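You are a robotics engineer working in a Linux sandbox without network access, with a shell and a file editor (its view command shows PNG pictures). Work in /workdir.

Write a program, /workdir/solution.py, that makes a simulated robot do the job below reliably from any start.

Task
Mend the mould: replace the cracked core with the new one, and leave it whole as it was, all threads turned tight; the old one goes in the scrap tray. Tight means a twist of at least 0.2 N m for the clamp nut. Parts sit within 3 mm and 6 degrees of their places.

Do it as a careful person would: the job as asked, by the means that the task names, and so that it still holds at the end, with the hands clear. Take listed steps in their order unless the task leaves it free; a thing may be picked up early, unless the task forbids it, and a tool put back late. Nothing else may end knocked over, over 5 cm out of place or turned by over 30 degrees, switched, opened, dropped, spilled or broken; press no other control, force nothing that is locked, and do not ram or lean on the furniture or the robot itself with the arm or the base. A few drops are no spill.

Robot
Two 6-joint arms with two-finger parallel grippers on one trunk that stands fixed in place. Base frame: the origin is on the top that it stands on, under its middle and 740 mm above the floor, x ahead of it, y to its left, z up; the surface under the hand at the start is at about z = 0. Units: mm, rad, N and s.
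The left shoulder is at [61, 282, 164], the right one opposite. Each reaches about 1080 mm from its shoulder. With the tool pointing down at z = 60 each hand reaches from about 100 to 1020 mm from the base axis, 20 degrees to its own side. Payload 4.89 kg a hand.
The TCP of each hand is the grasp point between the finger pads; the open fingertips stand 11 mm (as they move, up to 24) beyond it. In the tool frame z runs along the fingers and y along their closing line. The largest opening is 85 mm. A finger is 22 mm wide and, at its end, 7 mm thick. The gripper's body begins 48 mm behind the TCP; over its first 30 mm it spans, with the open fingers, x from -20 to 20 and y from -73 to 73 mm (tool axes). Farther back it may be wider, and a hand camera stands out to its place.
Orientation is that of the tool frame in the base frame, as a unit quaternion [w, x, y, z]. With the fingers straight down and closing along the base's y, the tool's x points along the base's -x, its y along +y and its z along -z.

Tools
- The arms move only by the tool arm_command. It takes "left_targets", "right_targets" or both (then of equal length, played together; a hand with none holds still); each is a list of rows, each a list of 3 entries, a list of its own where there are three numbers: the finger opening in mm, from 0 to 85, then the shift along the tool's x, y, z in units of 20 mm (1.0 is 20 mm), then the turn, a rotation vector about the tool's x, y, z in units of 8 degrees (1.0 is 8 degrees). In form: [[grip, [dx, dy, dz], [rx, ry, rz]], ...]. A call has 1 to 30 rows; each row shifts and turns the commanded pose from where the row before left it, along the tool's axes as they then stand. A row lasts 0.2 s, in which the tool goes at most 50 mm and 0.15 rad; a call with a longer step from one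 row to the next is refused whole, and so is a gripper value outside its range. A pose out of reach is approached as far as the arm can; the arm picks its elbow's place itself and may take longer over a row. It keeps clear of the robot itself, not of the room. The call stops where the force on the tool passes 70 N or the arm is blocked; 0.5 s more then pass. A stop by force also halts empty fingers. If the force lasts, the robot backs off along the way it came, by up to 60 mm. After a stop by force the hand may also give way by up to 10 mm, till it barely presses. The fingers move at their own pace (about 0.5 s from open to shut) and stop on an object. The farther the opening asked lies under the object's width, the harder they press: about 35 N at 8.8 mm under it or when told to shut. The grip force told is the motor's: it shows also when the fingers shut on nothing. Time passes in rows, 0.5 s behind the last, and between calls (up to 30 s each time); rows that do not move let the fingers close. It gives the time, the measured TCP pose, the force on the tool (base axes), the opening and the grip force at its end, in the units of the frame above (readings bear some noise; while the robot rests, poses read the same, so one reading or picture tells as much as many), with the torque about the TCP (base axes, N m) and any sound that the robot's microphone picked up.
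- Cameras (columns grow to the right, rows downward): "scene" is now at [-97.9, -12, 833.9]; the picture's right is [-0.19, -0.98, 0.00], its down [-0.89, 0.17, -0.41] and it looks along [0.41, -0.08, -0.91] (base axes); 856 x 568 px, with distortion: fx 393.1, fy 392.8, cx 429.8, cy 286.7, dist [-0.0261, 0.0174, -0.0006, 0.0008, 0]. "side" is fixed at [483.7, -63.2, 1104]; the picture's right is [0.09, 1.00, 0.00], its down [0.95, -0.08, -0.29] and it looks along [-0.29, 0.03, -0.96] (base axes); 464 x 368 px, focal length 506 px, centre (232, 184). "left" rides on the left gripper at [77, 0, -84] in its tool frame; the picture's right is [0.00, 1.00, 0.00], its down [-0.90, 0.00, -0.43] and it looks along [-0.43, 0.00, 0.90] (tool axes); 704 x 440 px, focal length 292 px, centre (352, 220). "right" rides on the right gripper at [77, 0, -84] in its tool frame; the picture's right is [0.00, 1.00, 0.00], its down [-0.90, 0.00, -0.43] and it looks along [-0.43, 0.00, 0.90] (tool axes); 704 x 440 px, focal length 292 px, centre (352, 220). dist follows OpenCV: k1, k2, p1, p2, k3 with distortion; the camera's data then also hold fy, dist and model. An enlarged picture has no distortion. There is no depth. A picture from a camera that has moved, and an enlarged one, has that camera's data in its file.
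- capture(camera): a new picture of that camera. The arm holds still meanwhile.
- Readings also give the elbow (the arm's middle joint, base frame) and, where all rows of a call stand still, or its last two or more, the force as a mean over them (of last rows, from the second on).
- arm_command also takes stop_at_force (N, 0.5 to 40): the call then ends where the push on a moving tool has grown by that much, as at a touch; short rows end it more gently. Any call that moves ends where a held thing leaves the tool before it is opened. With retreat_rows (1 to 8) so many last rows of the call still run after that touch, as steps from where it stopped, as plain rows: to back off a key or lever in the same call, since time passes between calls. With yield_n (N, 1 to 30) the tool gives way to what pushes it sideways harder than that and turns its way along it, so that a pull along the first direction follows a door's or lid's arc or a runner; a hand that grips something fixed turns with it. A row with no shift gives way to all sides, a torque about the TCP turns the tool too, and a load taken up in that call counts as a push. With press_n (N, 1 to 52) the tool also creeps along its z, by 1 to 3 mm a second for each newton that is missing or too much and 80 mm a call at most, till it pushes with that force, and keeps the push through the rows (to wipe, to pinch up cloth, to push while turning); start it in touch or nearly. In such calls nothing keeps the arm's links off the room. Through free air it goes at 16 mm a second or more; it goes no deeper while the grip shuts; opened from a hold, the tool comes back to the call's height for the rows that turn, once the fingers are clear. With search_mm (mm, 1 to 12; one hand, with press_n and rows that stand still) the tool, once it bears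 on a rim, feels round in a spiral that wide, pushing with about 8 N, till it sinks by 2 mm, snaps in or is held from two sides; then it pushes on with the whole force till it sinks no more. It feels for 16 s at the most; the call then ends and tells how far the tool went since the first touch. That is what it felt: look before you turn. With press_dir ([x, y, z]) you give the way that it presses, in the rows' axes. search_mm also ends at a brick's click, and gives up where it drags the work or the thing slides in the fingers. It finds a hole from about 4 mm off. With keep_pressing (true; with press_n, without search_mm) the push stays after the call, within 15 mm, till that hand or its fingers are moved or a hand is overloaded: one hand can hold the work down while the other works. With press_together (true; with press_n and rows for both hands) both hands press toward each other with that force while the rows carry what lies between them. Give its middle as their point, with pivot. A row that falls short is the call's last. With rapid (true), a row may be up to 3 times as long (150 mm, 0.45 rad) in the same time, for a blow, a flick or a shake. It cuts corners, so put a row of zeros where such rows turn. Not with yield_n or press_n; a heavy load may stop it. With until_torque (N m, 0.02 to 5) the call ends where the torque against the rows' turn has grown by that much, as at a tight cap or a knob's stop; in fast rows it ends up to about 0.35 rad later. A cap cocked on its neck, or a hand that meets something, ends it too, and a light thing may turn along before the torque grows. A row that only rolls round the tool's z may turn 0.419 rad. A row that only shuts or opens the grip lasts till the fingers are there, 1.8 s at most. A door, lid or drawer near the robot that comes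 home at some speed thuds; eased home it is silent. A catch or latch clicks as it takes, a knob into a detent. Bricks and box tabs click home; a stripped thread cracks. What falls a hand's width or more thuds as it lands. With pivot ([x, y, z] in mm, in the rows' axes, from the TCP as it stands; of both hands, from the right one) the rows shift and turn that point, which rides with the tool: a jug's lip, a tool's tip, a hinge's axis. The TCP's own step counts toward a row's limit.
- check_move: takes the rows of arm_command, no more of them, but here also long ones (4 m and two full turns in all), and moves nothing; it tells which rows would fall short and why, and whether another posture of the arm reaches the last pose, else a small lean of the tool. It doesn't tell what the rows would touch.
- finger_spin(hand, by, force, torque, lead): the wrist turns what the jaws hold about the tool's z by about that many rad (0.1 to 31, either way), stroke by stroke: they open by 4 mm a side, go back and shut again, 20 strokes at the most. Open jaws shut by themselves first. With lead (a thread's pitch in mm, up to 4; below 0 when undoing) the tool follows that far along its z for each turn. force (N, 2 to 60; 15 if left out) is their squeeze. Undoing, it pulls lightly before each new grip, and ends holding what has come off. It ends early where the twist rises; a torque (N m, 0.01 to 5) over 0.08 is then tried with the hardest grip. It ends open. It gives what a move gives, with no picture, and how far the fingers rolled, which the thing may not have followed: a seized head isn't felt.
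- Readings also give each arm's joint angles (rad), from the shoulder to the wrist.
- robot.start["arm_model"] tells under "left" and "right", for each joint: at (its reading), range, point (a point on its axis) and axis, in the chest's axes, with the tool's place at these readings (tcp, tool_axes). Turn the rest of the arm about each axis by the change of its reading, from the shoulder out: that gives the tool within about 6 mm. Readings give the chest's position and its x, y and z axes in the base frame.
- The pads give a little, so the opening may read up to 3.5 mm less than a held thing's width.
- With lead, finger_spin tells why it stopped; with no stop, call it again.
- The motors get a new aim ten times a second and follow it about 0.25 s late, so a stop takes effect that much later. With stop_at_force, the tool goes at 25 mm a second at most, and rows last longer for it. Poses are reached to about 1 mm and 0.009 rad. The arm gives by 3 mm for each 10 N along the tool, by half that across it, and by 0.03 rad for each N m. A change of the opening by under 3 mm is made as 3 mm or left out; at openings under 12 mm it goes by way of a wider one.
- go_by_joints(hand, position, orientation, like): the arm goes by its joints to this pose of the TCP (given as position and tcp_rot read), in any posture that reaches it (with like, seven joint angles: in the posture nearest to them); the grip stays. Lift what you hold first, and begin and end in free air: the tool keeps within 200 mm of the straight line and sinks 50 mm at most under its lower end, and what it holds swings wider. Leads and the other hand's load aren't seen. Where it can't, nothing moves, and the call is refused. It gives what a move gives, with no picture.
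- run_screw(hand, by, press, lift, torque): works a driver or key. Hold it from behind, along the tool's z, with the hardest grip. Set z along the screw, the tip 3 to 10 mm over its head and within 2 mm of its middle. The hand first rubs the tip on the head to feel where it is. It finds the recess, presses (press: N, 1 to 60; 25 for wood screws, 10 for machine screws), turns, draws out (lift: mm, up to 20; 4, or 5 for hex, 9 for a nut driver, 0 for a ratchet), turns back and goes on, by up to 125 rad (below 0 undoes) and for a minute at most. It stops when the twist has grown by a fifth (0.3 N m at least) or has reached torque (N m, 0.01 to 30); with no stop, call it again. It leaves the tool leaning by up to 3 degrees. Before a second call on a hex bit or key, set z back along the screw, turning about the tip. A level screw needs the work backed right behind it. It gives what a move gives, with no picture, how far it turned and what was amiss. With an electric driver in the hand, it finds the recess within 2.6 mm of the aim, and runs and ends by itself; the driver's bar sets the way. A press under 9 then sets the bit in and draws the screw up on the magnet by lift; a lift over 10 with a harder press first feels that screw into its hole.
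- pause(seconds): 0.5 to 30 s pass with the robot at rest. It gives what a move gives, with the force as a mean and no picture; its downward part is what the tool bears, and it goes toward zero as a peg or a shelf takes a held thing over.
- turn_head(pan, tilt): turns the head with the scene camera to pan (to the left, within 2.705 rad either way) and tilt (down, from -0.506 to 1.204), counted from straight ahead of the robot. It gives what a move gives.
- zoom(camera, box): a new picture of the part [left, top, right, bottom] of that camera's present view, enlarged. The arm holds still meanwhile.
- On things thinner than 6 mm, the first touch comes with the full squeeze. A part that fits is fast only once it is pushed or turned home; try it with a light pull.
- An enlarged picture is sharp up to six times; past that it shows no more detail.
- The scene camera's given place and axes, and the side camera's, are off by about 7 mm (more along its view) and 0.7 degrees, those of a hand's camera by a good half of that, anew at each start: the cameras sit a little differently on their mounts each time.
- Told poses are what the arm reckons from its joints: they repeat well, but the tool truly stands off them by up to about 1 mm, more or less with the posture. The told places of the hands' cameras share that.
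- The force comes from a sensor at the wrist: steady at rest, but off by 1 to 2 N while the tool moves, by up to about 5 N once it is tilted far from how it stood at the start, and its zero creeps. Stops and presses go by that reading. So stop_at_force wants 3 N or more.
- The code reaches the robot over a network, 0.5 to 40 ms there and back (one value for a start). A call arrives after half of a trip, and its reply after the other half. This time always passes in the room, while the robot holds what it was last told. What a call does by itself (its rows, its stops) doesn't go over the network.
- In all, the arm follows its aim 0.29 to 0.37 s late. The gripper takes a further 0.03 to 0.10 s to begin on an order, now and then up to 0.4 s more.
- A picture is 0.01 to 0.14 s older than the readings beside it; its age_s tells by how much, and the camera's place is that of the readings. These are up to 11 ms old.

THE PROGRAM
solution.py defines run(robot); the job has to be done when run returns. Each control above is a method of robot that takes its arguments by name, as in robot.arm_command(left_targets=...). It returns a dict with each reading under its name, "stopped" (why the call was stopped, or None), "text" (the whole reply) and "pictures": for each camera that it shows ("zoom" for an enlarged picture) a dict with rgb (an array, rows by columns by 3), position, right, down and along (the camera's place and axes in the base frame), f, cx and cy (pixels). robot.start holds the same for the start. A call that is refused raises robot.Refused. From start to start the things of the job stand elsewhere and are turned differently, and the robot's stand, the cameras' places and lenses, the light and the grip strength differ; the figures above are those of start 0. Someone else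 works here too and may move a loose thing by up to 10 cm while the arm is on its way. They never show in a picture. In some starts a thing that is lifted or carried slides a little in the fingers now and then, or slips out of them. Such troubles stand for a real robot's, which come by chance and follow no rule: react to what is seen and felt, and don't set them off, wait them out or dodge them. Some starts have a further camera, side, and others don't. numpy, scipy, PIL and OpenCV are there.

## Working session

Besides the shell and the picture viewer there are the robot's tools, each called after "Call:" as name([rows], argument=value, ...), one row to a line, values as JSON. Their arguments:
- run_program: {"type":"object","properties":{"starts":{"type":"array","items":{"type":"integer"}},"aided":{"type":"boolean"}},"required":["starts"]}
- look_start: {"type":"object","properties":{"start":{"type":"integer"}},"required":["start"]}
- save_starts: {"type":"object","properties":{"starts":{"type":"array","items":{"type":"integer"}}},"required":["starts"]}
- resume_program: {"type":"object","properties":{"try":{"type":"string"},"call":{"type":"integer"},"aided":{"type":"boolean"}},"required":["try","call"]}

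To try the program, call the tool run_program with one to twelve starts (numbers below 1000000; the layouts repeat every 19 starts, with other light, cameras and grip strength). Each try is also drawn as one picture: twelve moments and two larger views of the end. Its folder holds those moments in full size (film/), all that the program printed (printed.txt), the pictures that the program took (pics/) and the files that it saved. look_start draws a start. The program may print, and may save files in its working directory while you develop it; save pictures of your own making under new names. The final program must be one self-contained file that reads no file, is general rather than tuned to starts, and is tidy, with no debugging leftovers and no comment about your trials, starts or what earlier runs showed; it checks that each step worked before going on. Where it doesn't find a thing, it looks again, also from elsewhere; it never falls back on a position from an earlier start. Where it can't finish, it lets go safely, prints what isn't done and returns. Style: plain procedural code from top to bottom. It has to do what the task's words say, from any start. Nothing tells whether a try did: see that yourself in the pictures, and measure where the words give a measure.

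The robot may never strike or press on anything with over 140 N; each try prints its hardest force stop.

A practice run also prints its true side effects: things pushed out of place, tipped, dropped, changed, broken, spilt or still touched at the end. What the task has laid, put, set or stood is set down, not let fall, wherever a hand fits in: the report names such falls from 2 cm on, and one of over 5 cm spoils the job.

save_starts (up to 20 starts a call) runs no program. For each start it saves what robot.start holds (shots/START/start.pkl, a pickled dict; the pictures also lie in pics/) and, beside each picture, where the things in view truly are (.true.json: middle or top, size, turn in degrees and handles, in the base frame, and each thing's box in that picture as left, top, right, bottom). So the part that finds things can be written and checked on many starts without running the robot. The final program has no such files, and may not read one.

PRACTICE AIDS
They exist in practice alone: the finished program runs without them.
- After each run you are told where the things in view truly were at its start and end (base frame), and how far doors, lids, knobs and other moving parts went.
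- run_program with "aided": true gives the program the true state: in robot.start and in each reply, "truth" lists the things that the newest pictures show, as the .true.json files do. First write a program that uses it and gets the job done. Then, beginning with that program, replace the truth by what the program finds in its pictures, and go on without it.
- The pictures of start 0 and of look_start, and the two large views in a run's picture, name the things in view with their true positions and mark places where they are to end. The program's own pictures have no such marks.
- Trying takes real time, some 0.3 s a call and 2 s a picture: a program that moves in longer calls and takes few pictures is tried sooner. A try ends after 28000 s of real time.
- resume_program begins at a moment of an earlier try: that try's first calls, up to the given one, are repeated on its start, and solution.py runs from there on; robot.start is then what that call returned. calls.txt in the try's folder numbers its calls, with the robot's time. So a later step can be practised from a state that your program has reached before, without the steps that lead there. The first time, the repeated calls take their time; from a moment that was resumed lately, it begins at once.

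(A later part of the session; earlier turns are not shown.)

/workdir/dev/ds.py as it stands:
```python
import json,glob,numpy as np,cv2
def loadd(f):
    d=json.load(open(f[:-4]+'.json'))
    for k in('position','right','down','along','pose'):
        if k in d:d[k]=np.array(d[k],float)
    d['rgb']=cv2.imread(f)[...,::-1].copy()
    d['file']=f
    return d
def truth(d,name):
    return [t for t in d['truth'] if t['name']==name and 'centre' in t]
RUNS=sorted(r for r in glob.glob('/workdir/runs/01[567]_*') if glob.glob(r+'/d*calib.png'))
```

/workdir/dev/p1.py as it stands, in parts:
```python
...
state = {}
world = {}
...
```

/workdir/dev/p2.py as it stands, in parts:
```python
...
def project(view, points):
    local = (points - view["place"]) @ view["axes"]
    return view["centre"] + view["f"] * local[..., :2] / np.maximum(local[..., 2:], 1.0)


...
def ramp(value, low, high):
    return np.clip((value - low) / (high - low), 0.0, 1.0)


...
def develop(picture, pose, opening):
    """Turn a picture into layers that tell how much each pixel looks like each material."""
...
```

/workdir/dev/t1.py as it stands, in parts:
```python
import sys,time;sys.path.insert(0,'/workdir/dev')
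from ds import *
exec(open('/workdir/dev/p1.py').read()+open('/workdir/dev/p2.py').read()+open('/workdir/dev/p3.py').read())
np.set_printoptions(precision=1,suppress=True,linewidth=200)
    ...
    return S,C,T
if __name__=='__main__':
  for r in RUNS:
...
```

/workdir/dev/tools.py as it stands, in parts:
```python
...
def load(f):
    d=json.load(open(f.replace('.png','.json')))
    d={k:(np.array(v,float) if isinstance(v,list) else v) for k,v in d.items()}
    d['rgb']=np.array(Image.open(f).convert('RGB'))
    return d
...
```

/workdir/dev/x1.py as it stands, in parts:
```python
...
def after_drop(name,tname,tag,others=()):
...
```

Call:
run_program(starts=[2,4,7,8,9,10,11,12,13,14,16,18], aided=true)

```text
start 2: the program ran to its end; ended at 463 s after 271 calls; force stops 0; side effects: mould core cracked was dropped, not set down; picture: runs/019_start2/film.png
truly, at the start (base frame, mm): new core middle [300.0, -24.0, 13.0], turned 33.0 degrees; cavity plate middle [225.0, 100.0, 83.0], turned -90.0 degrees; sprue bush middle [225.0, 100.0, 94.0], turned -90.0 degrees; locating ring middle [225.0, 100.0, 104.0], turned -90.0 degrees; guide bush middle [225.0, 168.0, 89.0], turned -90.0 degrees; guide bush middle [225.0, 32.0, 89.0], turned -90.0 degrees; clamp nut middle [225.0, 168.0, 114.0], turned -90.0 degrees; clamp nut middle [225.0, 32.0, 114.0], turned -90.0 degrees; scrap tray top [198.0, -191.0, 4.0], turned -94.0 degrees; leaflet middle [541.0, -5.0, 133.0], turned -100.0 degrees
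truly, at the end (base frame, mm): sound core middle [225.0, 126.0, 73.0], turned -90.0 degrees; new core middle [244.0, 72.0, 89.0], turned -58.0 degrees; cavity plate middle [361.0, 118.0, 13.0], turned -90.0 degrees; sprue bush middle [361.0, 118.0, 24.0], turned -90.0 degrees; locating ring middle [361.0, 118.0, 34.0], turned -90.0 degrees; guide bush middle [362.0, 186.0, 19.0], turned -94.0 degrees; guide bush middle [361.0, 50.0, 19.0], turned -94.0 degrees; clamp nut middle [226.0, 249.0, 14.0], turned -179.0 degrees; clamp nut middle [226.0, -46.0, 8.0], turned 74.0 degrees; cracked core middle [295.0, 74.0, 13.0], turned -90.0 degrees; scrap tray top [196.0, -209.0, 4.0], turned -100.0 degrees; leaflet middle [541.0, -5.0, 133.0], turned -100.0 degrees; scrap tray middle [196.0, -209.0, 16.0], turned -100.0 degrees
Done: the mould is whole with the new core, and the cracked one is in the scrap tray.

start 4: the program ran to its end; ended at 425 s after 225 calls; force stops 1, the hardest at 70 N; side effects: mould nut1 on the floor; mould core cracked was dropped, not set down; picture: runs/019_start4/film.png
truly, at the start (base frame, mm): new core middle [128.0, 123.0, 13.0], turned -170.0 degrees; cavity plate middle [275.0, 150.0, 83.0], turned -90.0 degrees; sprue bush middle [275.0, 150.0, 94.0], turned -90.0 degrees; locating ring middle [275.0, 150.0, 104.0], turned -90.0 degrees; guide bush middle [275.0, 218.0, 89.0], turned -90.0 degrees; guide bush middle [275.0, 82.0, 89.0], turned -90.0 degrees; clamp nut middle [275.0, 218.0, 114.0], turned -90.0 degrees; clamp nut middle [275.0, 82.0, 114.0], turned -90.0 degrees; scrap tray top [312.0, -139.0, 4.0], turned 81.0 degrees; leaflet middle [508.0, 65.0, 133.0], turned -90.0 degrees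; scrap tray middle [312.0, -139.0, 16.0], turned 81.0 degrees
truly, at the end (base frame, mm): sound core middle [275.0, 176.0, 73.0], turned -90.0 degrees; new core middle [360.0, 136.0, 14.0], turned 85.0 degrees; cavity plate middle [160.0, -101.0, 13.0], turned -90.0 degrees; sprue bush middle [160.0, -101.0, 24.0], turned -93.0 degrees; locating ring middle [160.0, -100.0, 34.0], turned -91.0 degrees; guide bush middle [160.0, -33.0, 19.0], turned -89.0 degrees; guide bush middle [160.0, -169.0, 19.0], turned -81.0 degrees; clamp nut middle [274.0, 258.0, 24.0], turned 105.0 degrees; clamp nut middle [-28.0, 324.0, -726.0], turned 66.0 degrees; cracked core middle [140.0, 122.0, 13.0], turned -83.0 degrees; scrap tray top [312.0, -139.0, 4.0], turned 81.0 degrees; leaflet middle [508.0, 65.0, 133.0], turned -90.0 degrees; scrap tray middle [312.0, -139.0, 16.0], turned 81.0 degrees
Done: the mould is whole with the new core, and the cracked one is in the scrap tray.

start 7: the program ran to its end; ended at 402 s after 224 calls; force stops 0; side effects: mould core cracked was dropped, not set down; picture: runs/019_start7/film.png
truly, at the start (base frame, mm): new core middle [192.0, -5.0, 13.0], turned 42.0 degrees; cavity plate middle [175.0, 150.0, 83.0], turned -90.0 degrees; sprue bush middle [175.0, 150.0, 94.0], turned -90.0 degrees; locating ring middle [175.0, 150.0, 104.0], turned -90.0 degrees; guide bush middle [175.0, 218.0, 89.0], turned -90.0 degrees; guide bush middle [175.0, 82.0, 89.0], turned -90.0 degrees; clamp nut middle [175.0, 218.0, 114.0], turned -90.0 degrees; clamp nut middle [175.0, 82.0, 114.0], turned -90.0 degrees; scrap tray top [270.0, -190.0, 4.0], turned -90.0 degrees; scrap tray middle [270.0, -190.0, 16.0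], turned -90.0 degrees
truly, at the end (base frame, mm): sound core middle [175.0, 176.0, 73.0], turned -90.0 degrees; new core middle [201.0, 120.0, 83.0], turned 137.0 degrees; cavity plate middle [78.0, 147.0, 28.0], turned -101.0 degrees; sprue bush middle [49.0, 153.0, 28.0], turned -99.0 degrees; locating ring middle [21.0, 153.0, 8.0], turned -82.0 degrees; guide bush middle [4.0, 215.0, 17.0], turned -117.0 degrees; guide bush middle [-9.0, 93.0, 17.0], turned -92.0 degrees; clamp nut middle [176.0, 359.0, 8.0], turned -96.0 degrees; clamp nut middle [162.0, -120.0, 8.0], turned 77.0 degrees; cracked core middle [106.0, 122.0, 14.0], turned -136.0 degrees; scrap tray top [270.0, -190.0, 4.0], turned -90.0 degrees; leaflet middle [353.0, 105.0, 133.0], turned -90.0 degrees; scrap tray middle [270.0, -190.0, 16.0], turned -90.0 degrees
Done: the mould is whole with the new core, and the cracked one is in the scrap tray.

start 8: the program ran to its end; ended at 173 s after 82 calls; force stops 1, the hardest at 94 N; side effects: mould bush1 is still touched; picture: runs/019_start8/film.png
truly, at the start (base frame, mm): new core middle [94.0, -24.0, 13.0], turned -168.0 degrees; cavity plate middle [275.0, 100.0, 83.0], turned -90.0 degrees; sprue bush middle [275.0, 100.0, 94.0], turned -90.0 degrees; locating ring middle [275.0, 100.0, 104.0], turned -90.0 degrees; guide bush middle [275.0, 168.0, 89.0], turned -90.0 degrees; guide bush middle [275.0, 32.0, 89.0], turned -90.0 degrees; clamp nut middle [275.0, 168.0, 114.0], turned -90.0 degrees; clamp nut middle [275.0, 32.0, 114.0], turned -90.0 degrees; scrap tray top [308.0, -115.0, 4.0], turned 44.0 degrees; leaflet middle [472.0, 210.0, 133.0], turned -88.0 degrees; scrap tray middle [308.0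, -115.0, 16.0], turned 44.0 degrees
truly, at the end (base frame, mm): new core middle [94.0, -24.0, 13.0], turned -168.0 degrees; cavity plate middle [275.0, 100.0, 83.0], turned -90.0 degrees; sprue bush middle [275.0, 100.0, 94.0], turned -90.0 degrees; locating ring middle [275.0, 100.0, 104.0], turned -90.0 degrees; guide bush middle [275.0, 168.0, 89.0], turned -90.0 degrees; guide bush middle [275.0, 32.0, 89.0], turned -90.0 degrees; clamp nut middle [275.0, 168.0, 114.0], turned -90.0 degrees; clamp nut middle [276.0, -7.0, 24.0], turned -43.0 degrees; scrap tray top [308.0, -115.0, 4.0], turned 44.0 degrees; scrap tray middle [308.0, -115.0, 16.0], turned 44.0 degrees; leaflet middle [472.0, 210.0, 133.0], turned -88.0 degrees
Stopped: there is no way to the mould. Not done: cracked core in the scrap tray; new core in its pocket; cavity plate back on; first nut tight; second nut tight.

start 9: the program ran to its end; ended at 456 s after 232 calls; force stops 0; side effects: none; picture: runs/019_start9/film.png
truly, at the start (base frame, mm): new core middle [277.0, -237.0, 13.0], turned -9.0 degrees; cavity plate middle [275.0, 50.0, 83.0], turned -90.0 degrees; sprue bush middle [275.0, 50.0, 94.0], turned -90.0 degrees; locating ring middle [275.0, 50.0, 104.0], turned -90.0 degrees; guide bush middle [275.0, 118.0, 89.0], turned -90.0 degrees; guide bush middle [275.0, -18.0, 89.0], turned -90.0 degrees; clamp nut middle [275.0, 118.0, 114.0], turned -90.0 degrees; clamp nut middle [275.0, -18.0, 114.0], turned -90.0 degrees; scrap tray top [328.0, -121.0, 4.0], turned -168.0 degrees; leaflet middle [581.0, 110.0, 133.0], turned -98.0 degrees
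truly, at the end (base frame, mm): new core middle [118.0, 26.0, 14.0], turned -48.0 degrees; cavity plate middle [120.0, 141.0, 13.0], turned -60.0 degrees; sprue bush middle [120.0, 140.0, 24.0], turned -57.0 degrees; locating ring middle [120.0, 140.0, 34.0], turned -60.0 degrees; guide bush middle [86.0, 200.0, 19.0], turned -19.0 degrees; guide bush middle [154.0, 81.0, 19.0], turned -47.0 degrees; clamp nut middle [275.0, 158.0, 24.0], turned 118.0 degrees; clamp nut middle [266.0, -78.0, 14.0], turned 11.0 degrees; scrap tray top [329.0, -124.0, 4.0], turned -167.0 degrees; scrap tray middle [329.0, -124.0, 16.0], turned -167.0 degrees
Done: the mould is whole with the new core, and the cracked one is in the scrap tray.

start 10: the program ran to its end; ended at 490 s after 260 calls; force stops 0; side effects: none; picture: runs/019_start10/film.png
truly, at the start (base frame, mm): new core middle [173.0, 45.0, 13.0], turned 154.0 degrees; cavity plate middle [225.0, 200.0, 83.0], turned -90.0 degrees; sprue bush middle [225.0, 200.0, 94.0], turned -90.0 degrees; locating ring middle [225.0, 200.0, 104.0], turned -90.0 degrees; guide bush middle [225.0, 268.0, 89.0], turned -90.0 degrees; guide bush middle [225.0, 132.0, 89.0], turned -90.0 degrees; clamp nut middle [225.0, 268.0, 114.0], turned -90.0 degrees; clamp nut middle [225.0, 132.0, 114.0], turned -90.0 degrees; scrap tray top [320.0, -140.0, 4.0], turned -90.0 degrees; leaflet middle [433.0, 312.0, 133.0], turned -97.0 degrees
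truly, at the end (base frame, mm): sound core middle [225.0, 226.0, 73.0], turned -90.0 degrees; new core middle [247.0, 177.0, 83.0], turned 100.0 degrees; cavity plate middle [153.0, 202.0, 28.0], turned -87.0 degrees; sprue bush middle [131.0, 201.0, 27.0], turned -85.0 degrees; locating ring middle [63.0, 211.0, 8.0], turned -122.0 degrees; guide bush middle [84.0, 260.0, 17.0], turned -74.0 degrees; guide bush middle [85.0, 126.0, 17.0], turned -82.0 degrees; clamp nut middle [227.0, 307.0, 24.0], turned 104.0 degrees; clamp nut middle [215.0, 72.0, 14.0], turned -6.0 degrees; cracked core middle [199.0, 179.0, 83.0], turned -85.0 degrees; scrap tray top [320.0, -140.0, 4.0], turned -90.0 degrees; leaflet middle [433.0, 312.0, 133.0], turned -97.0 degrees; scrap tray middle [320.0, -140.0, 16.0], turned -90.0 degrees
Done: the mould is whole with the new core, and the cracked one is in the scrap tray.

start 11: the program ran to its end; ended at 414 s after 217 calls; force stops 0; side effects: none; picture: runs/019_start11/film.png
truly, at the start (base frame, mm): new core middle [429.0, 90.0, 13.0], turned -27.0 degrees; cavity plate middle [325.0, 50.0, 83.0], turned -90.0 degrees; sprue bush middle [325.0, 50.0, 94.0], turned -90.0 degrees; locating ring middle [325.0, 50.0, 104.0], turned -90.0 degrees; guide bush middle [325.0, 118.0, 89.0], turned -90.0 degrees; guide bush middle [325.0, -18.0, 89.0], turned -90.0 degrees; clamp nut middle [325.0, 118.0, 114.0], turned -90.0 degrees; clamp nut middle [325.0, -18.0, 114.0], turned -90.0 degrees; scrap tray top [406.0, -130.0, 4.0], turned -36.0 degrees; leaflet middle [645.0, 42.0, 133.0], turned -85.0 degrees; scrap tray middle [406.0, -130.0, 16.0], turned -36.0 degrees
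truly, at the end (base frame, mm): sound core middle [325.0, 76.0, 73.0], turned -90.0 degrees; new core middle [306.0, 24.0, 109.0], turned -32.0 degrees; cavity plate middle [160.0, 100.0, 13.0], turned -90.0 degrees; sprue bush middle [160.0, 99.0, 24.0], turned -81.0 degrees; locating ring middle [160.0, 99.0, 34.0], turned -87.0 degrees; guide bush middle [160.0, 167.0, 19.0], turned -92.0 degrees; guide bush middle [161.0, 32.0, 19.0], turned -42.0 degrees; clamp nut middle [325.0, 176.0, 14.0], turned -180.0 degrees; clamp nut middle [324.0, -98.0, 8.0], turned 43.0 degrees; cracked core middle [305.0, 23.0, 83.0], turned -91.0 degrees; scrap tray top [406.0, -130.0, 4.0], turned -36.0 degrees; scrap tray middle [406.0, -130.0, 16.0], turned -36.0 degrees; leaflet middle [645.0, 42.0, 133.0], turned -85.0 degrees
Done: the mould is whole with the new core, and the cracked one is in the scrap tray.

start 12: the program ran to its end; ended at 486 s after 269 calls; force stops 0; side effects: none; picture: runs/019_start12/film.png
truly, at the start (base frame, mm): new core middle [182.0, -70.0, 13.0], turned 76.0 degrees; cavity plate middle [225.0, 100.0, 83.0], turned -90.0 degrees; sprue bush middle [225.0, 100.0, 94.0], turned -90.0 degrees; locating ring middle [225.0, 100.0, 104.0], turned -90.0 degrees; guide bush middle [225.0, 168.0, 89.0], turned -90.0 degrees; guide bush middle [225.0, 32.0, 89.0], turned -90.0 degrees; clamp nut middle [225.0, 168.0, 114.0], turned -90.0 degrees; clamp nut middle [225.0, 32.0, 114.0], turned -90.0 degrees; scrap tray top [172.0, -214.0, 4.0], turned 132.0 degrees; leaflet middle [519.0, 128.0, 133.0], turned -78.0 degrees
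truly, at the end (base frame, mm): sound core middle [225.0, 126.0, 73.0], turned -90.0 degrees; new core middle [146.0, 101.0, 14.0], turned -172.0 degrees; cavity plate middle [103.0, 99.0, 33.0], turned -67.0 degrees; sprue bush middle [103.0, 99.0, 23.0], turned -77.0 degrees; locating ring middle [103.0, 100.0, 8.0], turned -77.0 degrees; guide bush middle [76.0, 162.0, 17.0], turned -80.0 degrees; guide bush middle [130.0, 37.0, 17.0], turned -64.0 degrees; clamp nut middle [225.0, 210.0, 24.0], turned -140.0 degrees; clamp nut middle [209.0, -54.0, 13.0], turned -125.0 degrees; cracked core middle [179.0, 74.0, 29.0], turned -91.0 degrees; scrap tray top [172.0, -214.0, 4.0], turned 132.0 degrees; scrap tray middle [172.0, -214.0, 16.0], turned 132.0 degrees; leaflet middle [519.0, 128.0, 133.0], turned -78.0 degrees
Done: the mould is whole with the new core, and the cracked one is in the scrap tray.

start 13: the program ran to its end; ended at 482 s after 275 calls; force stops 0; side effects: mould bush1 is still touched; picture: runs/019_start13/film.png
truly, at the start (base frame, mm): new core middle [285.0, -40.0, 13.0], turned 121.0 degrees; cavity plate middle [275.0, 150.0, 83.0], turned -90.0 degrees; sprue bush middle [275.0, 150.0, 94.0], turned -90.0 degrees; locating ring middle [275.0, 150.0, 104.0], turned -90.0 degrees; guide bush middle [275.0, 218.0, 89.0], turned -90.0 degrees; guide bush middle [275.0, 82.0, 89.0], turned -90.0 degrees; clamp nut middle [275.0, 218.0, 114.0], turned -90.0 degrees; clamp nut middle [275.0, 82.0, 114.0], turned -90.0 degrees; scrap tray top [370.0, -190.0, 4.0], turned -90.0 degrees; leaflet middle [457.0, 108.0, 133.0], turned -88.0 degrees; scrap tray middle [370.0, -190.0, 16.0], turned -90.0 degrees
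truly, at the end (base frame, mm): sound core middle [275.0, 176.0, 73.0], turned -90.0 degrees; new core middle [208.0, 168.0, 13.0], turned 146.0 degrees; cavity plate middle [168.0, 163.0, 28.0], turned -103.0 degrees; sprue bush middle [145.0, 168.0, 27.0], turned -103.0 degrees; locating ring middle [131.0, 172.0, 26.0], turned -102.0 degrees; guide bush middle [73.0, 240.0, 13.0], turned -136.0 degrees; guide bush middle [-17.0, 55.0, 13.0], turned -81.0 degrees; clamp nut middle [270.0, 277.0, 14.0], turned -177.0 degrees; clamp nut middle [275.0, -4.0, 14.0], turned -179.0 degrees; cracked core middle [192.0, 118.0, 13.0], turned -157.0 degrees; scrap tray top [370.0, -190.0, 4.0], turned -90.0 degrees; leaflet middle [459.0, 108.0, 133.0], turned -88.0 degrees; scrap tray middle [370.0, -190.0, 16.0], turned -90.0 degrees
Stopped: the new core is out of reach. Not done: cracked core in the scrap tray; new core in its pocket; cavity plate back on; first nut tight; second nut tight.

start 14: the program ran to its end; ended at 172 s after 84 calls; force stops 1, the hardest at 111 N; side effects: none; picture: runs/019_start14/film.png
truly, at the start (base frame, mm): new core middle [157.0, -116.0, 13.0], turned 86.0 degrees; cavity plate middle [175.0, 100.0, 83.0], turned -90.0 degrees; sprue bush middle [175.0, 100.0, 94.0], turned -90.0 degrees; locating ring middle [175.0, 100.0, 104.0], turned -90.0 degrees; guide bush middle [175.0, 168.0, 89.0], turned -90.0 degrees; guide bush middle [175.0, 32.0, 89.0], turned -90.0 degrees; clamp nut middle [175.0, 168.0, 114.0], turned -90.0 degrees; clamp nut middle [175.0, 32.0, 114.0], turned -90.0 degrees; scrap tray top [270.0, -240.0, 4.0], turned -90.0 degrees; leaflet middle [473.0, 101.0, 133.0],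 turned -102.0 degrees; scrap tray middle [270.0, -240.0, 16.0], turned -90.0 degrees
truly, at the end (base frame, mm): new core middle [157.0, -116.0, 13.0], turned 86.0 degrees; cavity plate middle [175.0, 100.0, 83.0], turned -90.0 degrees; sprue bush middle [175.0, 100.0, 94.0], turned -90.0 degrees; locating ring middle [175.0, 100.0, 104.0], turned -90.0 degrees; guide bush middle [175.0, 168.0, 89.0], turned -90.0 degrees; guide bush middle [175.0, 32.0, 89.0], turned -90.0 degrees; clamp nut middle [175.0, 168.0, 114.0], turned -90.0 degrees; clamp nut middle [177.0, -7.0, 24.0], turned -80.0 degrees; scrap tray top [270.0, -240.0, 4.0], turned -90.0 degrees; scrap tray middle [270.0, -240.0, 16.0], turned -90.0 degrees; leaflet middle [473.0, 101.0, 133.0], turned -102.0 degrees
Stopped: there is no way to the mould. Not done: cracked core in the scrap tray; new core in its pocket; cavity plate back on; first nut tight; second nut tight.

start 16: the program ran to its end; ended at 454 s after 253 calls; force stops 2, the hardest at 77 N; side effects: none; picture: runs/019_start16/film.png
truly, at the start (base frame, mm): new core middle [291.0, 88.0, 13.0], turned 149.0 degrees; cavity plate middle [225.0, 50.0, 83.0], turned -90.0 degrees; sprue bush middle [225.0, 50.0, 94.0], turned -90.0 degrees; locating ring middle [225.0, 50.0, 104.0], turned -90.0 degrees; guide bush middle [225.0, 118.0, 89.0], turned -90.0 degrees; guide bush middle [225.0, -18.0, 89.0], turned -90.0 degrees; clamp nut middle [225.0, 118.0, 114.0], turned -90.0 degrees; clamp nut middle [225.0, -18.0, 114.0], turned -90.0 degrees; scrap tray top [320.0, -290.0, 4.0], turned -90.0 degrees; leaflet middle [487.0, 68.0, 133.0], turned -81.0 degrees; scrap tray middle [320.0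, -290.0, 16.0], turned -90.0 degrees
truly, at the end (base frame, mm): sound core middle [225.0, 76.0, 73.0], turned -90.0 degrees; new core middle [393.0, -63.0, 14.0], turned 151.0 degrees; cavity plate middle [159.0, 261.0, 13.0], turned -149.0 degrees; sprue bush middle [159.0, 261.0, 24.0], turned -149.0 degrees; locating ring middle [160.0, 261.0, 34.0], turned -150.0 degrees; guide bush middle [217.0, 296.0, 19.0], turned -176.0 degrees; guide bush middle [101.0, 227.0, 19.0], turned -143.0 degrees; clamp nut middle [225.0, 159.0, 24.0], turned 104.0 degrees; clamp nut middle [140.0, -118.0, 8.0], turned -103.0 degrees; cracked core middle [206.0, 26.0, 83.0], turned -87.0 degrees; scrap tray top [320.0, -290.0, 4.0], turned -90.0 degrees; leaflet middle [487.0, 68.0, 133.0], turned -81.0 degrees; scrap tray middle [320.0, -290.0, 16.0], turned -90.0 degrees
Done: the mould is whole with the new core, and the cracked one is in the scrap tray.

start 18: the program ran to its end; ended at 322 s after 173 calls; force stops 0; side effects: mould nut1 on the floor; picture: runs/019_start18/film.png
truly, at the start (base frame, mm): new core middle [226.0, -123.0, 13.0], turned 173.0 degrees; cavity plate middle [225.0, 150.0, 83.0], turned -90.0 degrees; sprue bush middle [225.0, 150.0, 94.0], turned -90.0 degrees; locating ring middle [225.0, 150.0, 104.0], turned -90.0 degrees; guide bush middle [225.0, 218.0, 89.0], turned -90.0 degrees; guide bush middle [225.0, 82.0, 89.0], turned -90.0 degrees; clamp nut middle [225.0, 218.0, 114.0], turned -90.0 degrees; clamp nut middle [225.0, 82.0, 114.0], turned -90.0 degrees; scrap tray top [320.0, -190.0, 4.0], turned -90.0 degrees; leaflet middle [504.0, 272.0, 133.0], turned -106.0 degrees; scrap tray middle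 [320.0, -190.0, 16.0], turned -90.0 degrees
truly, at the end (base frame, mm): new core middle [226.0, -123.0, 13.0], turned 173.0 degrees; cavity plate middle [226.0, 150.0, 83.0], turned -90.0 degrees; sprue bush middle [226.0, 150.0, 94.0], turned -91.0 degrees; locating ring middle [226.0, 150.0, 104.0], turned -90.0 degrees; guide bush middle [225.0, 218.0, 89.0], turned -109.0 degrees; guide bush middle [225.0, 82.0, 89.0], turned -96.0 degrees; clamp nut middle [225.0, 292.0, 14.0], turned 179.0 degrees; clamp nut middle [-1119.0, -1571.0, -726.0], turned 48.0 degrees; scrap tray top [320.0, -190.0, 4.0], turned -90.0 degrees; leaflet middle [504.0, 272.0, 133.0], turned -106.0 degrees; scrap tray middle [320.0, -190.0, 16.0], turned -90.0 degrees
Done: the mould is whole with the new core, and the cracked one is in the scrap tray.
```

```bash
cd /workdir/runs; grep -h RES 019_*/log.txt | sed 's/^\[[^]]*\] *RES //; s/first //; s/second //' | sort | cut -c1-200; echo; for s in 4 8 14 16; do echo == $s; grep -B3 -A1 "70 N\|blocked\|passed" 019_start$s/log.txt | cut -c1-190 | head -12; done
```

```text
cavity plate table130 moved [ 0. -0.] z 13.0 tilt 0 [('sprue ', [0, -1, 11], 0), ('locati', [0, -1, 21], 0), ('guide ', [0, 67, 6], 0), ('guide ', [1, -68, 6], 0)]
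cavity plate table130 moved [ 0. -0.] z 13.0 tilt 0 [('sprue ', [0, 0, 11], 0), ('locati', [0, 1, 21], 0), ('guide ', [0, 68, 6], 0), ('guide ', [0, -68, 6], 0)]
cavity plate table60 moved [ 1. -1.] z 13.0 tilt 0 [('sprue ', [0, 0, 11], 0), ('locati', [0, 0, 21], 0), ('guide ', [1, 68, 6], 0), ('guide ', [0, -68, 6], 0)]
cavity plate table60 moved [-2.  0.] z 13.0 tilt 0 [('sprue ', [0, 0, 11], 0), ('locati', [1, 0, 21], 0), ('guide ', [58, 35, 6], 0), ('guide ', [-58, -34, 6], 0)]
cavity plate table60 moved [0. 1.] z 13.0 tilt 0 [('sprue ', [0, -1, 11], 0), ('locati', [0, -1, 21], 0), ('guide ', [-34, 59, 6], 0), ('guide ', [34, -60, 6], 0)]
cavity plate top d=1 moved [1. 1.] z 83.0 tilt 0 [('sprue ', [0, 0, 11], 0), ('locati', [0, 0, 21], 0), ('guide ', [-1, 68, 6], 0), ('guide ', [-1, -68, 6], 0)]
cavity plate top d=29 moved [-93.   1.] z 33.0 tilt 180 [('sprue ', [0, -1, -10], 180), ('locati', [0, 0, -25], 180), ('guide ', [-27, 62, -16], 180), ('guide ', [29, -62, -16], 180)]
cavity plate top d=35 moved [-72.  12.] z 28.0 tilt 90 [('sprue ', [-23, 5, -1], 94), ('locati', [-38, 9, -2], 90), ('guide ', [-96, 77, -15], 79), ('guide ', [-185, -108, -15], 79)]
cavity plate top d=42 moved [-30.   2.] z 28.0 tilt 90 [('sprue ', [-22, -1, -1], 95), ('locati', [-90, 9, -20], 180), ('guide ', [-69, 58, -11], 180), ('guide ', [-68, -76, -11], 180)]
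cavity plate top d=46 moved [-51.  -4.] z 28.0 tilt 90 [('sprue ', [-29, 6, 0], 90), ('locati', [-57, 6, -20], 180), ('guide ', [-74, 68, -11], 180), ('guide ', [-87, -54, -11], 180)]
cracked core top d=-13 moved [-6.  0.] z 89.0 tilt 37 
cracked core top d=-19 moved [ 0. -1.] z 83.0 tilt 0 
cracked core top d=-24 moved [6. 1.] z 83.0 tilt 0 
cracked core top d=-30 moved [-101.   -2.] z 17.0 tilt 23 
cracked core top d=-48 moved [-1.  1.] z 29.0 tilt 0 
cracked core top d=-51 moved [-17.  -3.] z 14.0 tilt 101 
cracked core top d=-60 moved [-25.  -3.] z 13.0 tilt 180 
cracked core top d=22 moved [0. 0.] z 83.0 tilt 0 
cracked core top d=35 moved [36. -0.] z 13.0 tilt 180 
cracked core top d=4 moved [67.  7.] z 13.0 tilt 0 
new core top d=-12 moved [-56.  43.] z 13.0 tilt 0 
new core top d=-19 moved [ 0. -0.] z 109.0 tilt 0 
new core top d=-29 moved [-127.    2.] z 14.0 tilt 103 
new core top d=-35 moved [-44.  28.] z 14.0 tilt 101 
new core top d=-56 moved [-122.   -1.] z 13.0 tilt 0 
new core top d=-57 moved [-45.  -3.] z 13.0 tilt 0 
new core top d=-9 moved [178. -87.] z 14.0 tilt 103 
new core top d=11 moved [ 8. -2.] z 89.0 tilt 39 
new core top d=4 moved [18.  3.] z 83.0 tilt 103 
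new core top d=4 moved [22. -5.] z 83.0 tilt 107 
new core top d=43 moved [ 80. -14.] z 13.0 tilt 0 
new core top d=50 moved [35. 11.] z 14.0 tilt 102 
nut high d=39 moved [1. 1.] z 24.0 tilt 0 
nut high d=40 moved [-0.  0.] z 24.0 tilt 0 
nut high d=47 moved [-72. -51.] z 8.0 tilt 180 
nut high d=50 moved [ 0. 90.] z 8.0 tilt 180 
nut high d=53 moved [ 10. -84.] z 8.0 tilt 0 
nut high d=54 moved [-1. 20.] z 14.0 tilt 90 
nut low d=38 moved [ -1. -42.] z 8.0 tilt 180 
nut low d=39 moved [-0.  1.] z 24.0 tilt 0 
nut low d=39 moved [1. 1.] z 24.0 tilt 0 
nut low d=40 moved [-1.  1.] z 24.0 tilt 0 
nut low d=43 moved [-7. 15.] z 14.0 tilt 90 
nut low d=44 moved [  1. -34.] z 8.0 tilt 180 
nut low d=44 moved [ 1. 13.] z 14.0 tilt 90 
nut low d=45 moved [ -9. -15.] z 14.0 tilt 90 
nut low d=47 moved [ -8. -13.] z 14.0 tilt 90 
nut low d=49 moved [ -2. -39.] z 8.0 tilt 180 
nut low d=53 moved [  4. -35.] z 8.0 tilt 0 
nut low d=53 moved [ -1. -33.] z 8.0 tilt 0 
nut mid d=40 moved [0. 1.] z 24.0 tilt 0 
nut mid d=43 moved [ 0. -0.] z 24.0 tilt 180 
nut mid d=47 moved [  1. -35.] z 8.0 tilt 180 
nut mid d=51 moved [  1. -35.] z 8.0 tilt 180 
nut mid d=51 moved [ -1. -37.] z 14.0 tilt 90 
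nut mid d=51 moved [ 1. 30.] z 14.0 tilt 90 
nut top d=10 moved [-1229. -1516.] z -726.0 tilt 90 
nut top d=13 moved [ -6. 140.] z 8.0 tilt 180 
nut top d=16 moved [-339.  179.] z -726.0 tilt 90 
nut top d=17 moved [ -58. -164.] z 8.0 tilt 180 
nut top d=17 moved [-16. -69.] z 13.0 tilt 90 
nut top d=18 moved [ 2. 71.] z 8.0 tilt 180 
nut top d=18 moved [ 43. -71.] z 8.0 tilt 0 
nut top d=4 moved [-49. 178.] z 8.0 tilt 0 
nut top d=7 moved [ -82. -164.] z 8.0 tilt 180 
nut top d=7 moved [ -97. -248.] z 8.0 tilt 180 

== 4
[272.2 c122] PIC d010_after_drop new cor[128, 123, 13] cavity [275, 150, 83] clamp n[274, 258, 24] clamp n[277, -4, 8]T180 scrap t[312, -139, 16]
[286.4 c128] > pick_up first nut
[286.4 c128]   > approach 24.65
[287.9 c130]     cmd {} m [273.8 248.1 139.3 179.7   0.3] F [0.3, 1.8, -0.2] Tz 0.02 o 50.0 stopped in row 4 (right hand): the force on the tool passed its limit at 70
[293.1 c132]   < approach [277.   -4.   26.4 105.    0. ]
== 8
[149.8 c70] PIC d008_after_drop new cor[94, -24, 13] cavity [275, 100, 83] clamp n[275, 168, 114] clamp n[276, -7, 24] scrap t[308, -115, 16]
[149.8 c70] RES first nut mid d=40 moved [0. 1.] z 24.0 tilt 0 
[158.2 c74] PIC d009_after_drop new cor[94, -24, 13] cavity [275, 100, 83] clamp n[275, 168, 114] clamp n[276, -7, 24] scrap t[308, -115, 16]
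[172.8 c82] cmd {} m [275.2   8.8 131.8 180.2   0. ] F [-5.3, 16.7, 9.1] Tz 0.13 o 52.9 stopped in row 4 (right hand): the force on the tool passed its limit at 94
== 14
[163.7 c76] PIC d010_after_drop new cor[157, -116, 13] cavity [175, 100, 83] clamp n[175, 168, 114] clamp n[177, -7, 24] scrap t[270, -240, 16]
[167.3 c79] PIC d011_after_drop new cor[157, -116, 13] cavity [175, 100, 83] clamp n[175, 168, 114] clamp n[177, -7, 24] scrap t[270, -240, 16]
[170.9 c82] PIC d012_after_drop new cor[157, -116, 13] cavity [175, 100, 83] clamp n[175, 168, 114] clamp n[177, -7, 24] scrap t[270, -240, 16]
[172.1 c84] cmd {} m [176.8   9.4 125.4 179.8   0.1] F [0.3, -1.3, -0.5] Tz 0.0 o 51.3 stopped in row 3 (right hand): the force on the tool passed its limit at 11
== 16
[257.6 c113] PIC d009_after_drop new cor[291, 88, 13] cavity [225, 50, 83] clamp n[225, 159, 24] clamp n[267, -107, 8]
[257.6 c113] RES second nut low d=40 moved [-1.  1.] z 24.0 tilt 0 
[260.6 c116] PIC d010_after_drop new cor[291, 88, 13] cavity [225, 50, 83] clamp n[225, 159, 24] clamp n[267, -107, 8]
[263.7 c118] cmd {} m [225.4 159.3 132.3  -0.1   0. ] F [-1.3, -0.5, 1.1] Tz -0.06 o 85.2 stopped in row 12 (right hand): the force on the tool passed its limit at 7
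[268.3 c121] PIC d011_after_drop new cor[291, 88, 13] cavity [225, 50, 83] clamp n[225, 159, 24] clamp n[267, -107, 8]
[271.8 c123] > pick_up first nut
[271.8 c123]   > approach 24.65
[273.0 c125]     cmd {} m [225.9 154.3 132.2 179.9   0.2] F [-0.3, -0.6, -1.4] Tz 0.0 o 77.5 stopped in row 3 (right hand): the force on the tool passed its limit at 77
[277.9 c127]   < approach [ 267.  -107.    26.4  135.     0. ]
```

```bash
cd /workdir/dev; cat > fallen.py <<'E'
import sys,time;sys.path.insert(0,'/workdir/dev')
from ds import *
exec(open('/workdir/dev/p1.py').read()+open('/workdir/dev/p2.py').read()+open('/workdir/dev/p3.py').read())
np.set_printoptions(precision=1,suppress=True,linewidth=200)
def dv(f):
    d=loadd(f);state.update(mount=np.array(d['mount']),load=None);state.setdefault('tint',(0,0,140))
    w=d['world'];world.update(mould=np.array(w['mould']),leaflet=None if w['leaflet'] is None else np.array(w['leaflet']),closed=w['closed'],things={k:{a:(np.array(b) if isinstance(b,list) else b) for a,b in t.items()} for k,t in w['things'].items()})
    v=develop(d,d['pose'],d['opening']);v['d']=d;return v
def cases(pattern='/workdir/runs/019_*'):
    out=[]
    for r in sorted(glob.glob(pattern)):
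        fs=sorted(glob.glob(r+'/d*after_drop.json'));cur=None
        for f in fs:
            d=json.load(open(f));p=np.array(d['pose'])
            if p[2]>280:cur=None;continue
            ts=[t for t in d['truth'] if t['name'] in('clamp nut','new core','cracked core') and np.linalg.norm(np.array(t['centre'][:2])-p[:2])<4]
            if not ts:continue
            t=ts[-1]
            if cur is None:cur=dict(t=t,files=[]);out.append(cur)
            cur['files'].append(f[:-5]+'.png')
    return out
if __name__=='__main__':
    C=cases();print(len(C));tiles=[]
    for i,c in enumerate(C):
        print(i,c['files'][0][14:-15],len(c['files']),c['t']['name'],c['t']['centre'],c['t']['tilt'],c['t']['yaw'])
        for f in (c['files']*2)[:2]:
            v=dv(f);x,y=project(v,np.array(c['t']['centre'])).astype(int)
            im=cv2.copyMakeBorder(v['d']['rgb'],60,60,60,60,0)[y+10:y+110,x+10:x+110,::-1]
            im=cv2.resize(im,(170,170),interpolation=cv2.INTER_CUBIC);cv2.putText(im,str(i),(2,14),0,0.5,(255,0,255),1);tiles.append(im)
    while len(tiles)%8:tiles.append(tiles[0]*0)
    cv2.imwrite('/tmp/m.png',np.vstack([np.hstack(tiles[i:i+8]) for i in range(0,len(tiles),8)]))
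E
python3 fallen.py
```

```text
32
0 019_start10/d010 1 clamp nut [227.0, 307.0, 24.0] 0 104.0
1 019_start10/d017 3 clamp nut [215.0, 72.0, 14.0] 90 -6.0
2 019_start10/d027 4 cracked core [206.0, 174.0, 89.0] 37 -89.0
3 019_start10/d033 4 new core [247.0, 177.0, 83.0] 103 100.0
4 019_start11/d010 4 clamp nut [325.0, 176.0, 14.0] 90 -180.0
5 019_start11/d017 4 cracked core [306.0, 23.0, 83.0] 0 -90.0
6 019_start11/d026 4 cracked core [305.0, 23.0, 83.0] 0 -91.0
7 019_start12/d009 4 clamp nut [209.0, -54.0, 13.0] 90 -125.0
8 019_start12/d020 1 clamp nut [225.0, 210.0, 24.0] 180 -140.0
9 019_start12/d028 4 cracked core [176.0, 74.0, 29.0] 0 -90.0
10 019_start12/d034 4 new core [146.0, 101.0, 14.0] 101 -172.0
11 019_start13/d010 1 clamp nut [270.0, 277.0, 14.0] 90 -177.0
12 019_start13/d017 4 clamp nut [275.0, -4.0, 14.0] 90 -179.0
13 019_start13/d031 4 cracked core [192.0, 122.0, 13.0] 180 -154.0
14 019_start14/d009 4 clamp nut [177.0, -7.0, 24.0] 0 -80.0
15 019_start16/d010 2 clamp nut [225.0, 159.0, 24.0] 0 104.0
16 019_start16/d021 4 cracked core [206.0, 25.0, 83.0] 0 -87.0
17 019_start16/d030 4 new core [393.0, -63.0, 14.0] 103 151.0
18 019_start18/d013 4 clamp nut [225.0, 292.0, 14.0] 90 179.0
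19 019_start2/d010 4 clamp nut [226.0, 249.0, 14.0] 90 -179.0
20 019_start2/d026 4 cracked core [295.0, 74.0, 13.0] 180 -90.0
21 019_start2/d032 4 new core [244.0, 72.0, 89.0] 39 -58.0
22 019_start4/d010 1 clamp nut [274.0, 258.0, 24.0] 0 105.0
23 019_start4/d017 4 cracked core [145.0, 122.0, 17.0] 23 -84.0
24 019_start4/d024 4 new core [360.0, 136.0, 14.0] 102 85.0
25 019_start7/d020 4 cracked core [106.0, 122.0, 14.0] 101 -136.0
26 019_start7/d026 4 new core [201.0, 120.0, 83.0] 107 137.0
27 019_start8/d009 1 clamp nut [276.0, -7.0, 24.0] 0 -43.0
28 019_start9/d009 4 clamp nut [266.0, -78.0, 14.0] 90 11.0
29 019_start9/d014 1 clamp nut [275.0, 158.0, 24.0] 0 118.0
30 019_start9/d018 4 cracked core [297.0, 24.0, 83.0] 0 -90.0
31 019_start9/d027 4 new core [118.0, 26.0, 14.0] 103 -48.0
```

View /tmp/m.png

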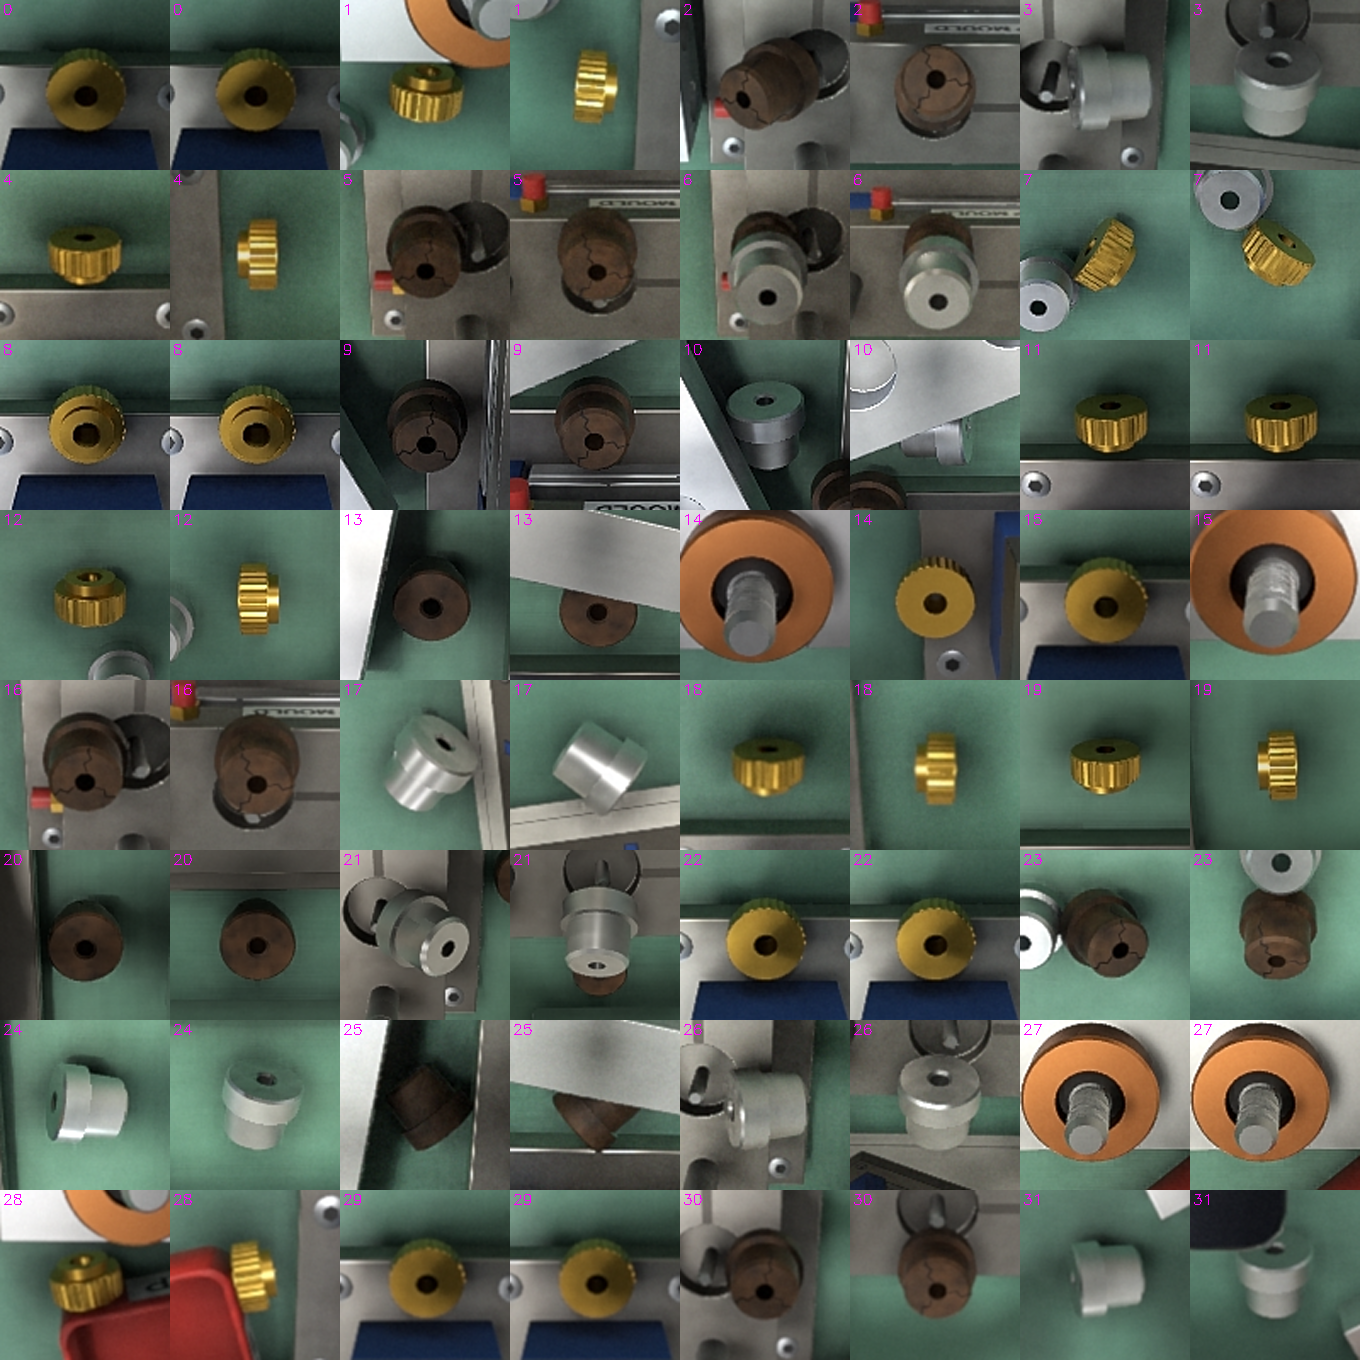

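```bash
cd /workdir/dev; cat > t5.py <<'E'
from fallen import *
C=cases();rows=[]
for i in (1,4,7,8,12,18,2,9,13,20,23,25,10,17,24,31):
    c=C[i];tiles=[]
    f=c['files'][-1 if i!=25 and i!=10 and i!=13 else 0]
    v=dv(f);x,y=project(v,np.array(c['t']['centre'])).astype(int)
    rgb=v['d']['rgb'].astype(np.float32)
    red, green, blue = cv2.split(cv2.GaussianBlur(rgb, (0, 0), 0.9) + 6.0)
    warm, yellow = np.log(red / green)-state['tint'][0], np.log(green / blue)-state['tint'][1]
    level=green/state['tint'][2]
    n=c['t']['name']
    if 'nut' in n: L=np.maximum(ramp(yellow,0.3,0.5)*ramp(warm,0.42,0.3),v['brass'])
    elif 'crack' in n: L=ramp(warm+0.5*yellow,0.1,0.2)*ramp(warm - yellow, 0.45, 0.3) * ramp(level, 1.0, 0.75)*ramp(yellow,0.6,0.45)
    else: L=ramp(warm-0.5*yellow,-0.33,-0.22)
    for im in (rgb[...,::-1],np.dstack([(warm+0.6)*255]*3),np.dstack([(yellow+0.2)*255]*3),np.dstack([L*255]*3)):
        im=np.clip(im,0,255).astype(np.uint8)[y-45:y+45,x-45:x+45]
        tiles.append(cv2.resize(im,(160,160),interpolation=cv2.INTER_NEAREST))
    rows.append(np.hstack(tiles))
cv2.imwrite('/tmp/m.png',np.hstack([np.vstack(rows[:8]),np.vstack(rows[8:])]))
E
python3 t5.py
```

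```text
(no output)
```

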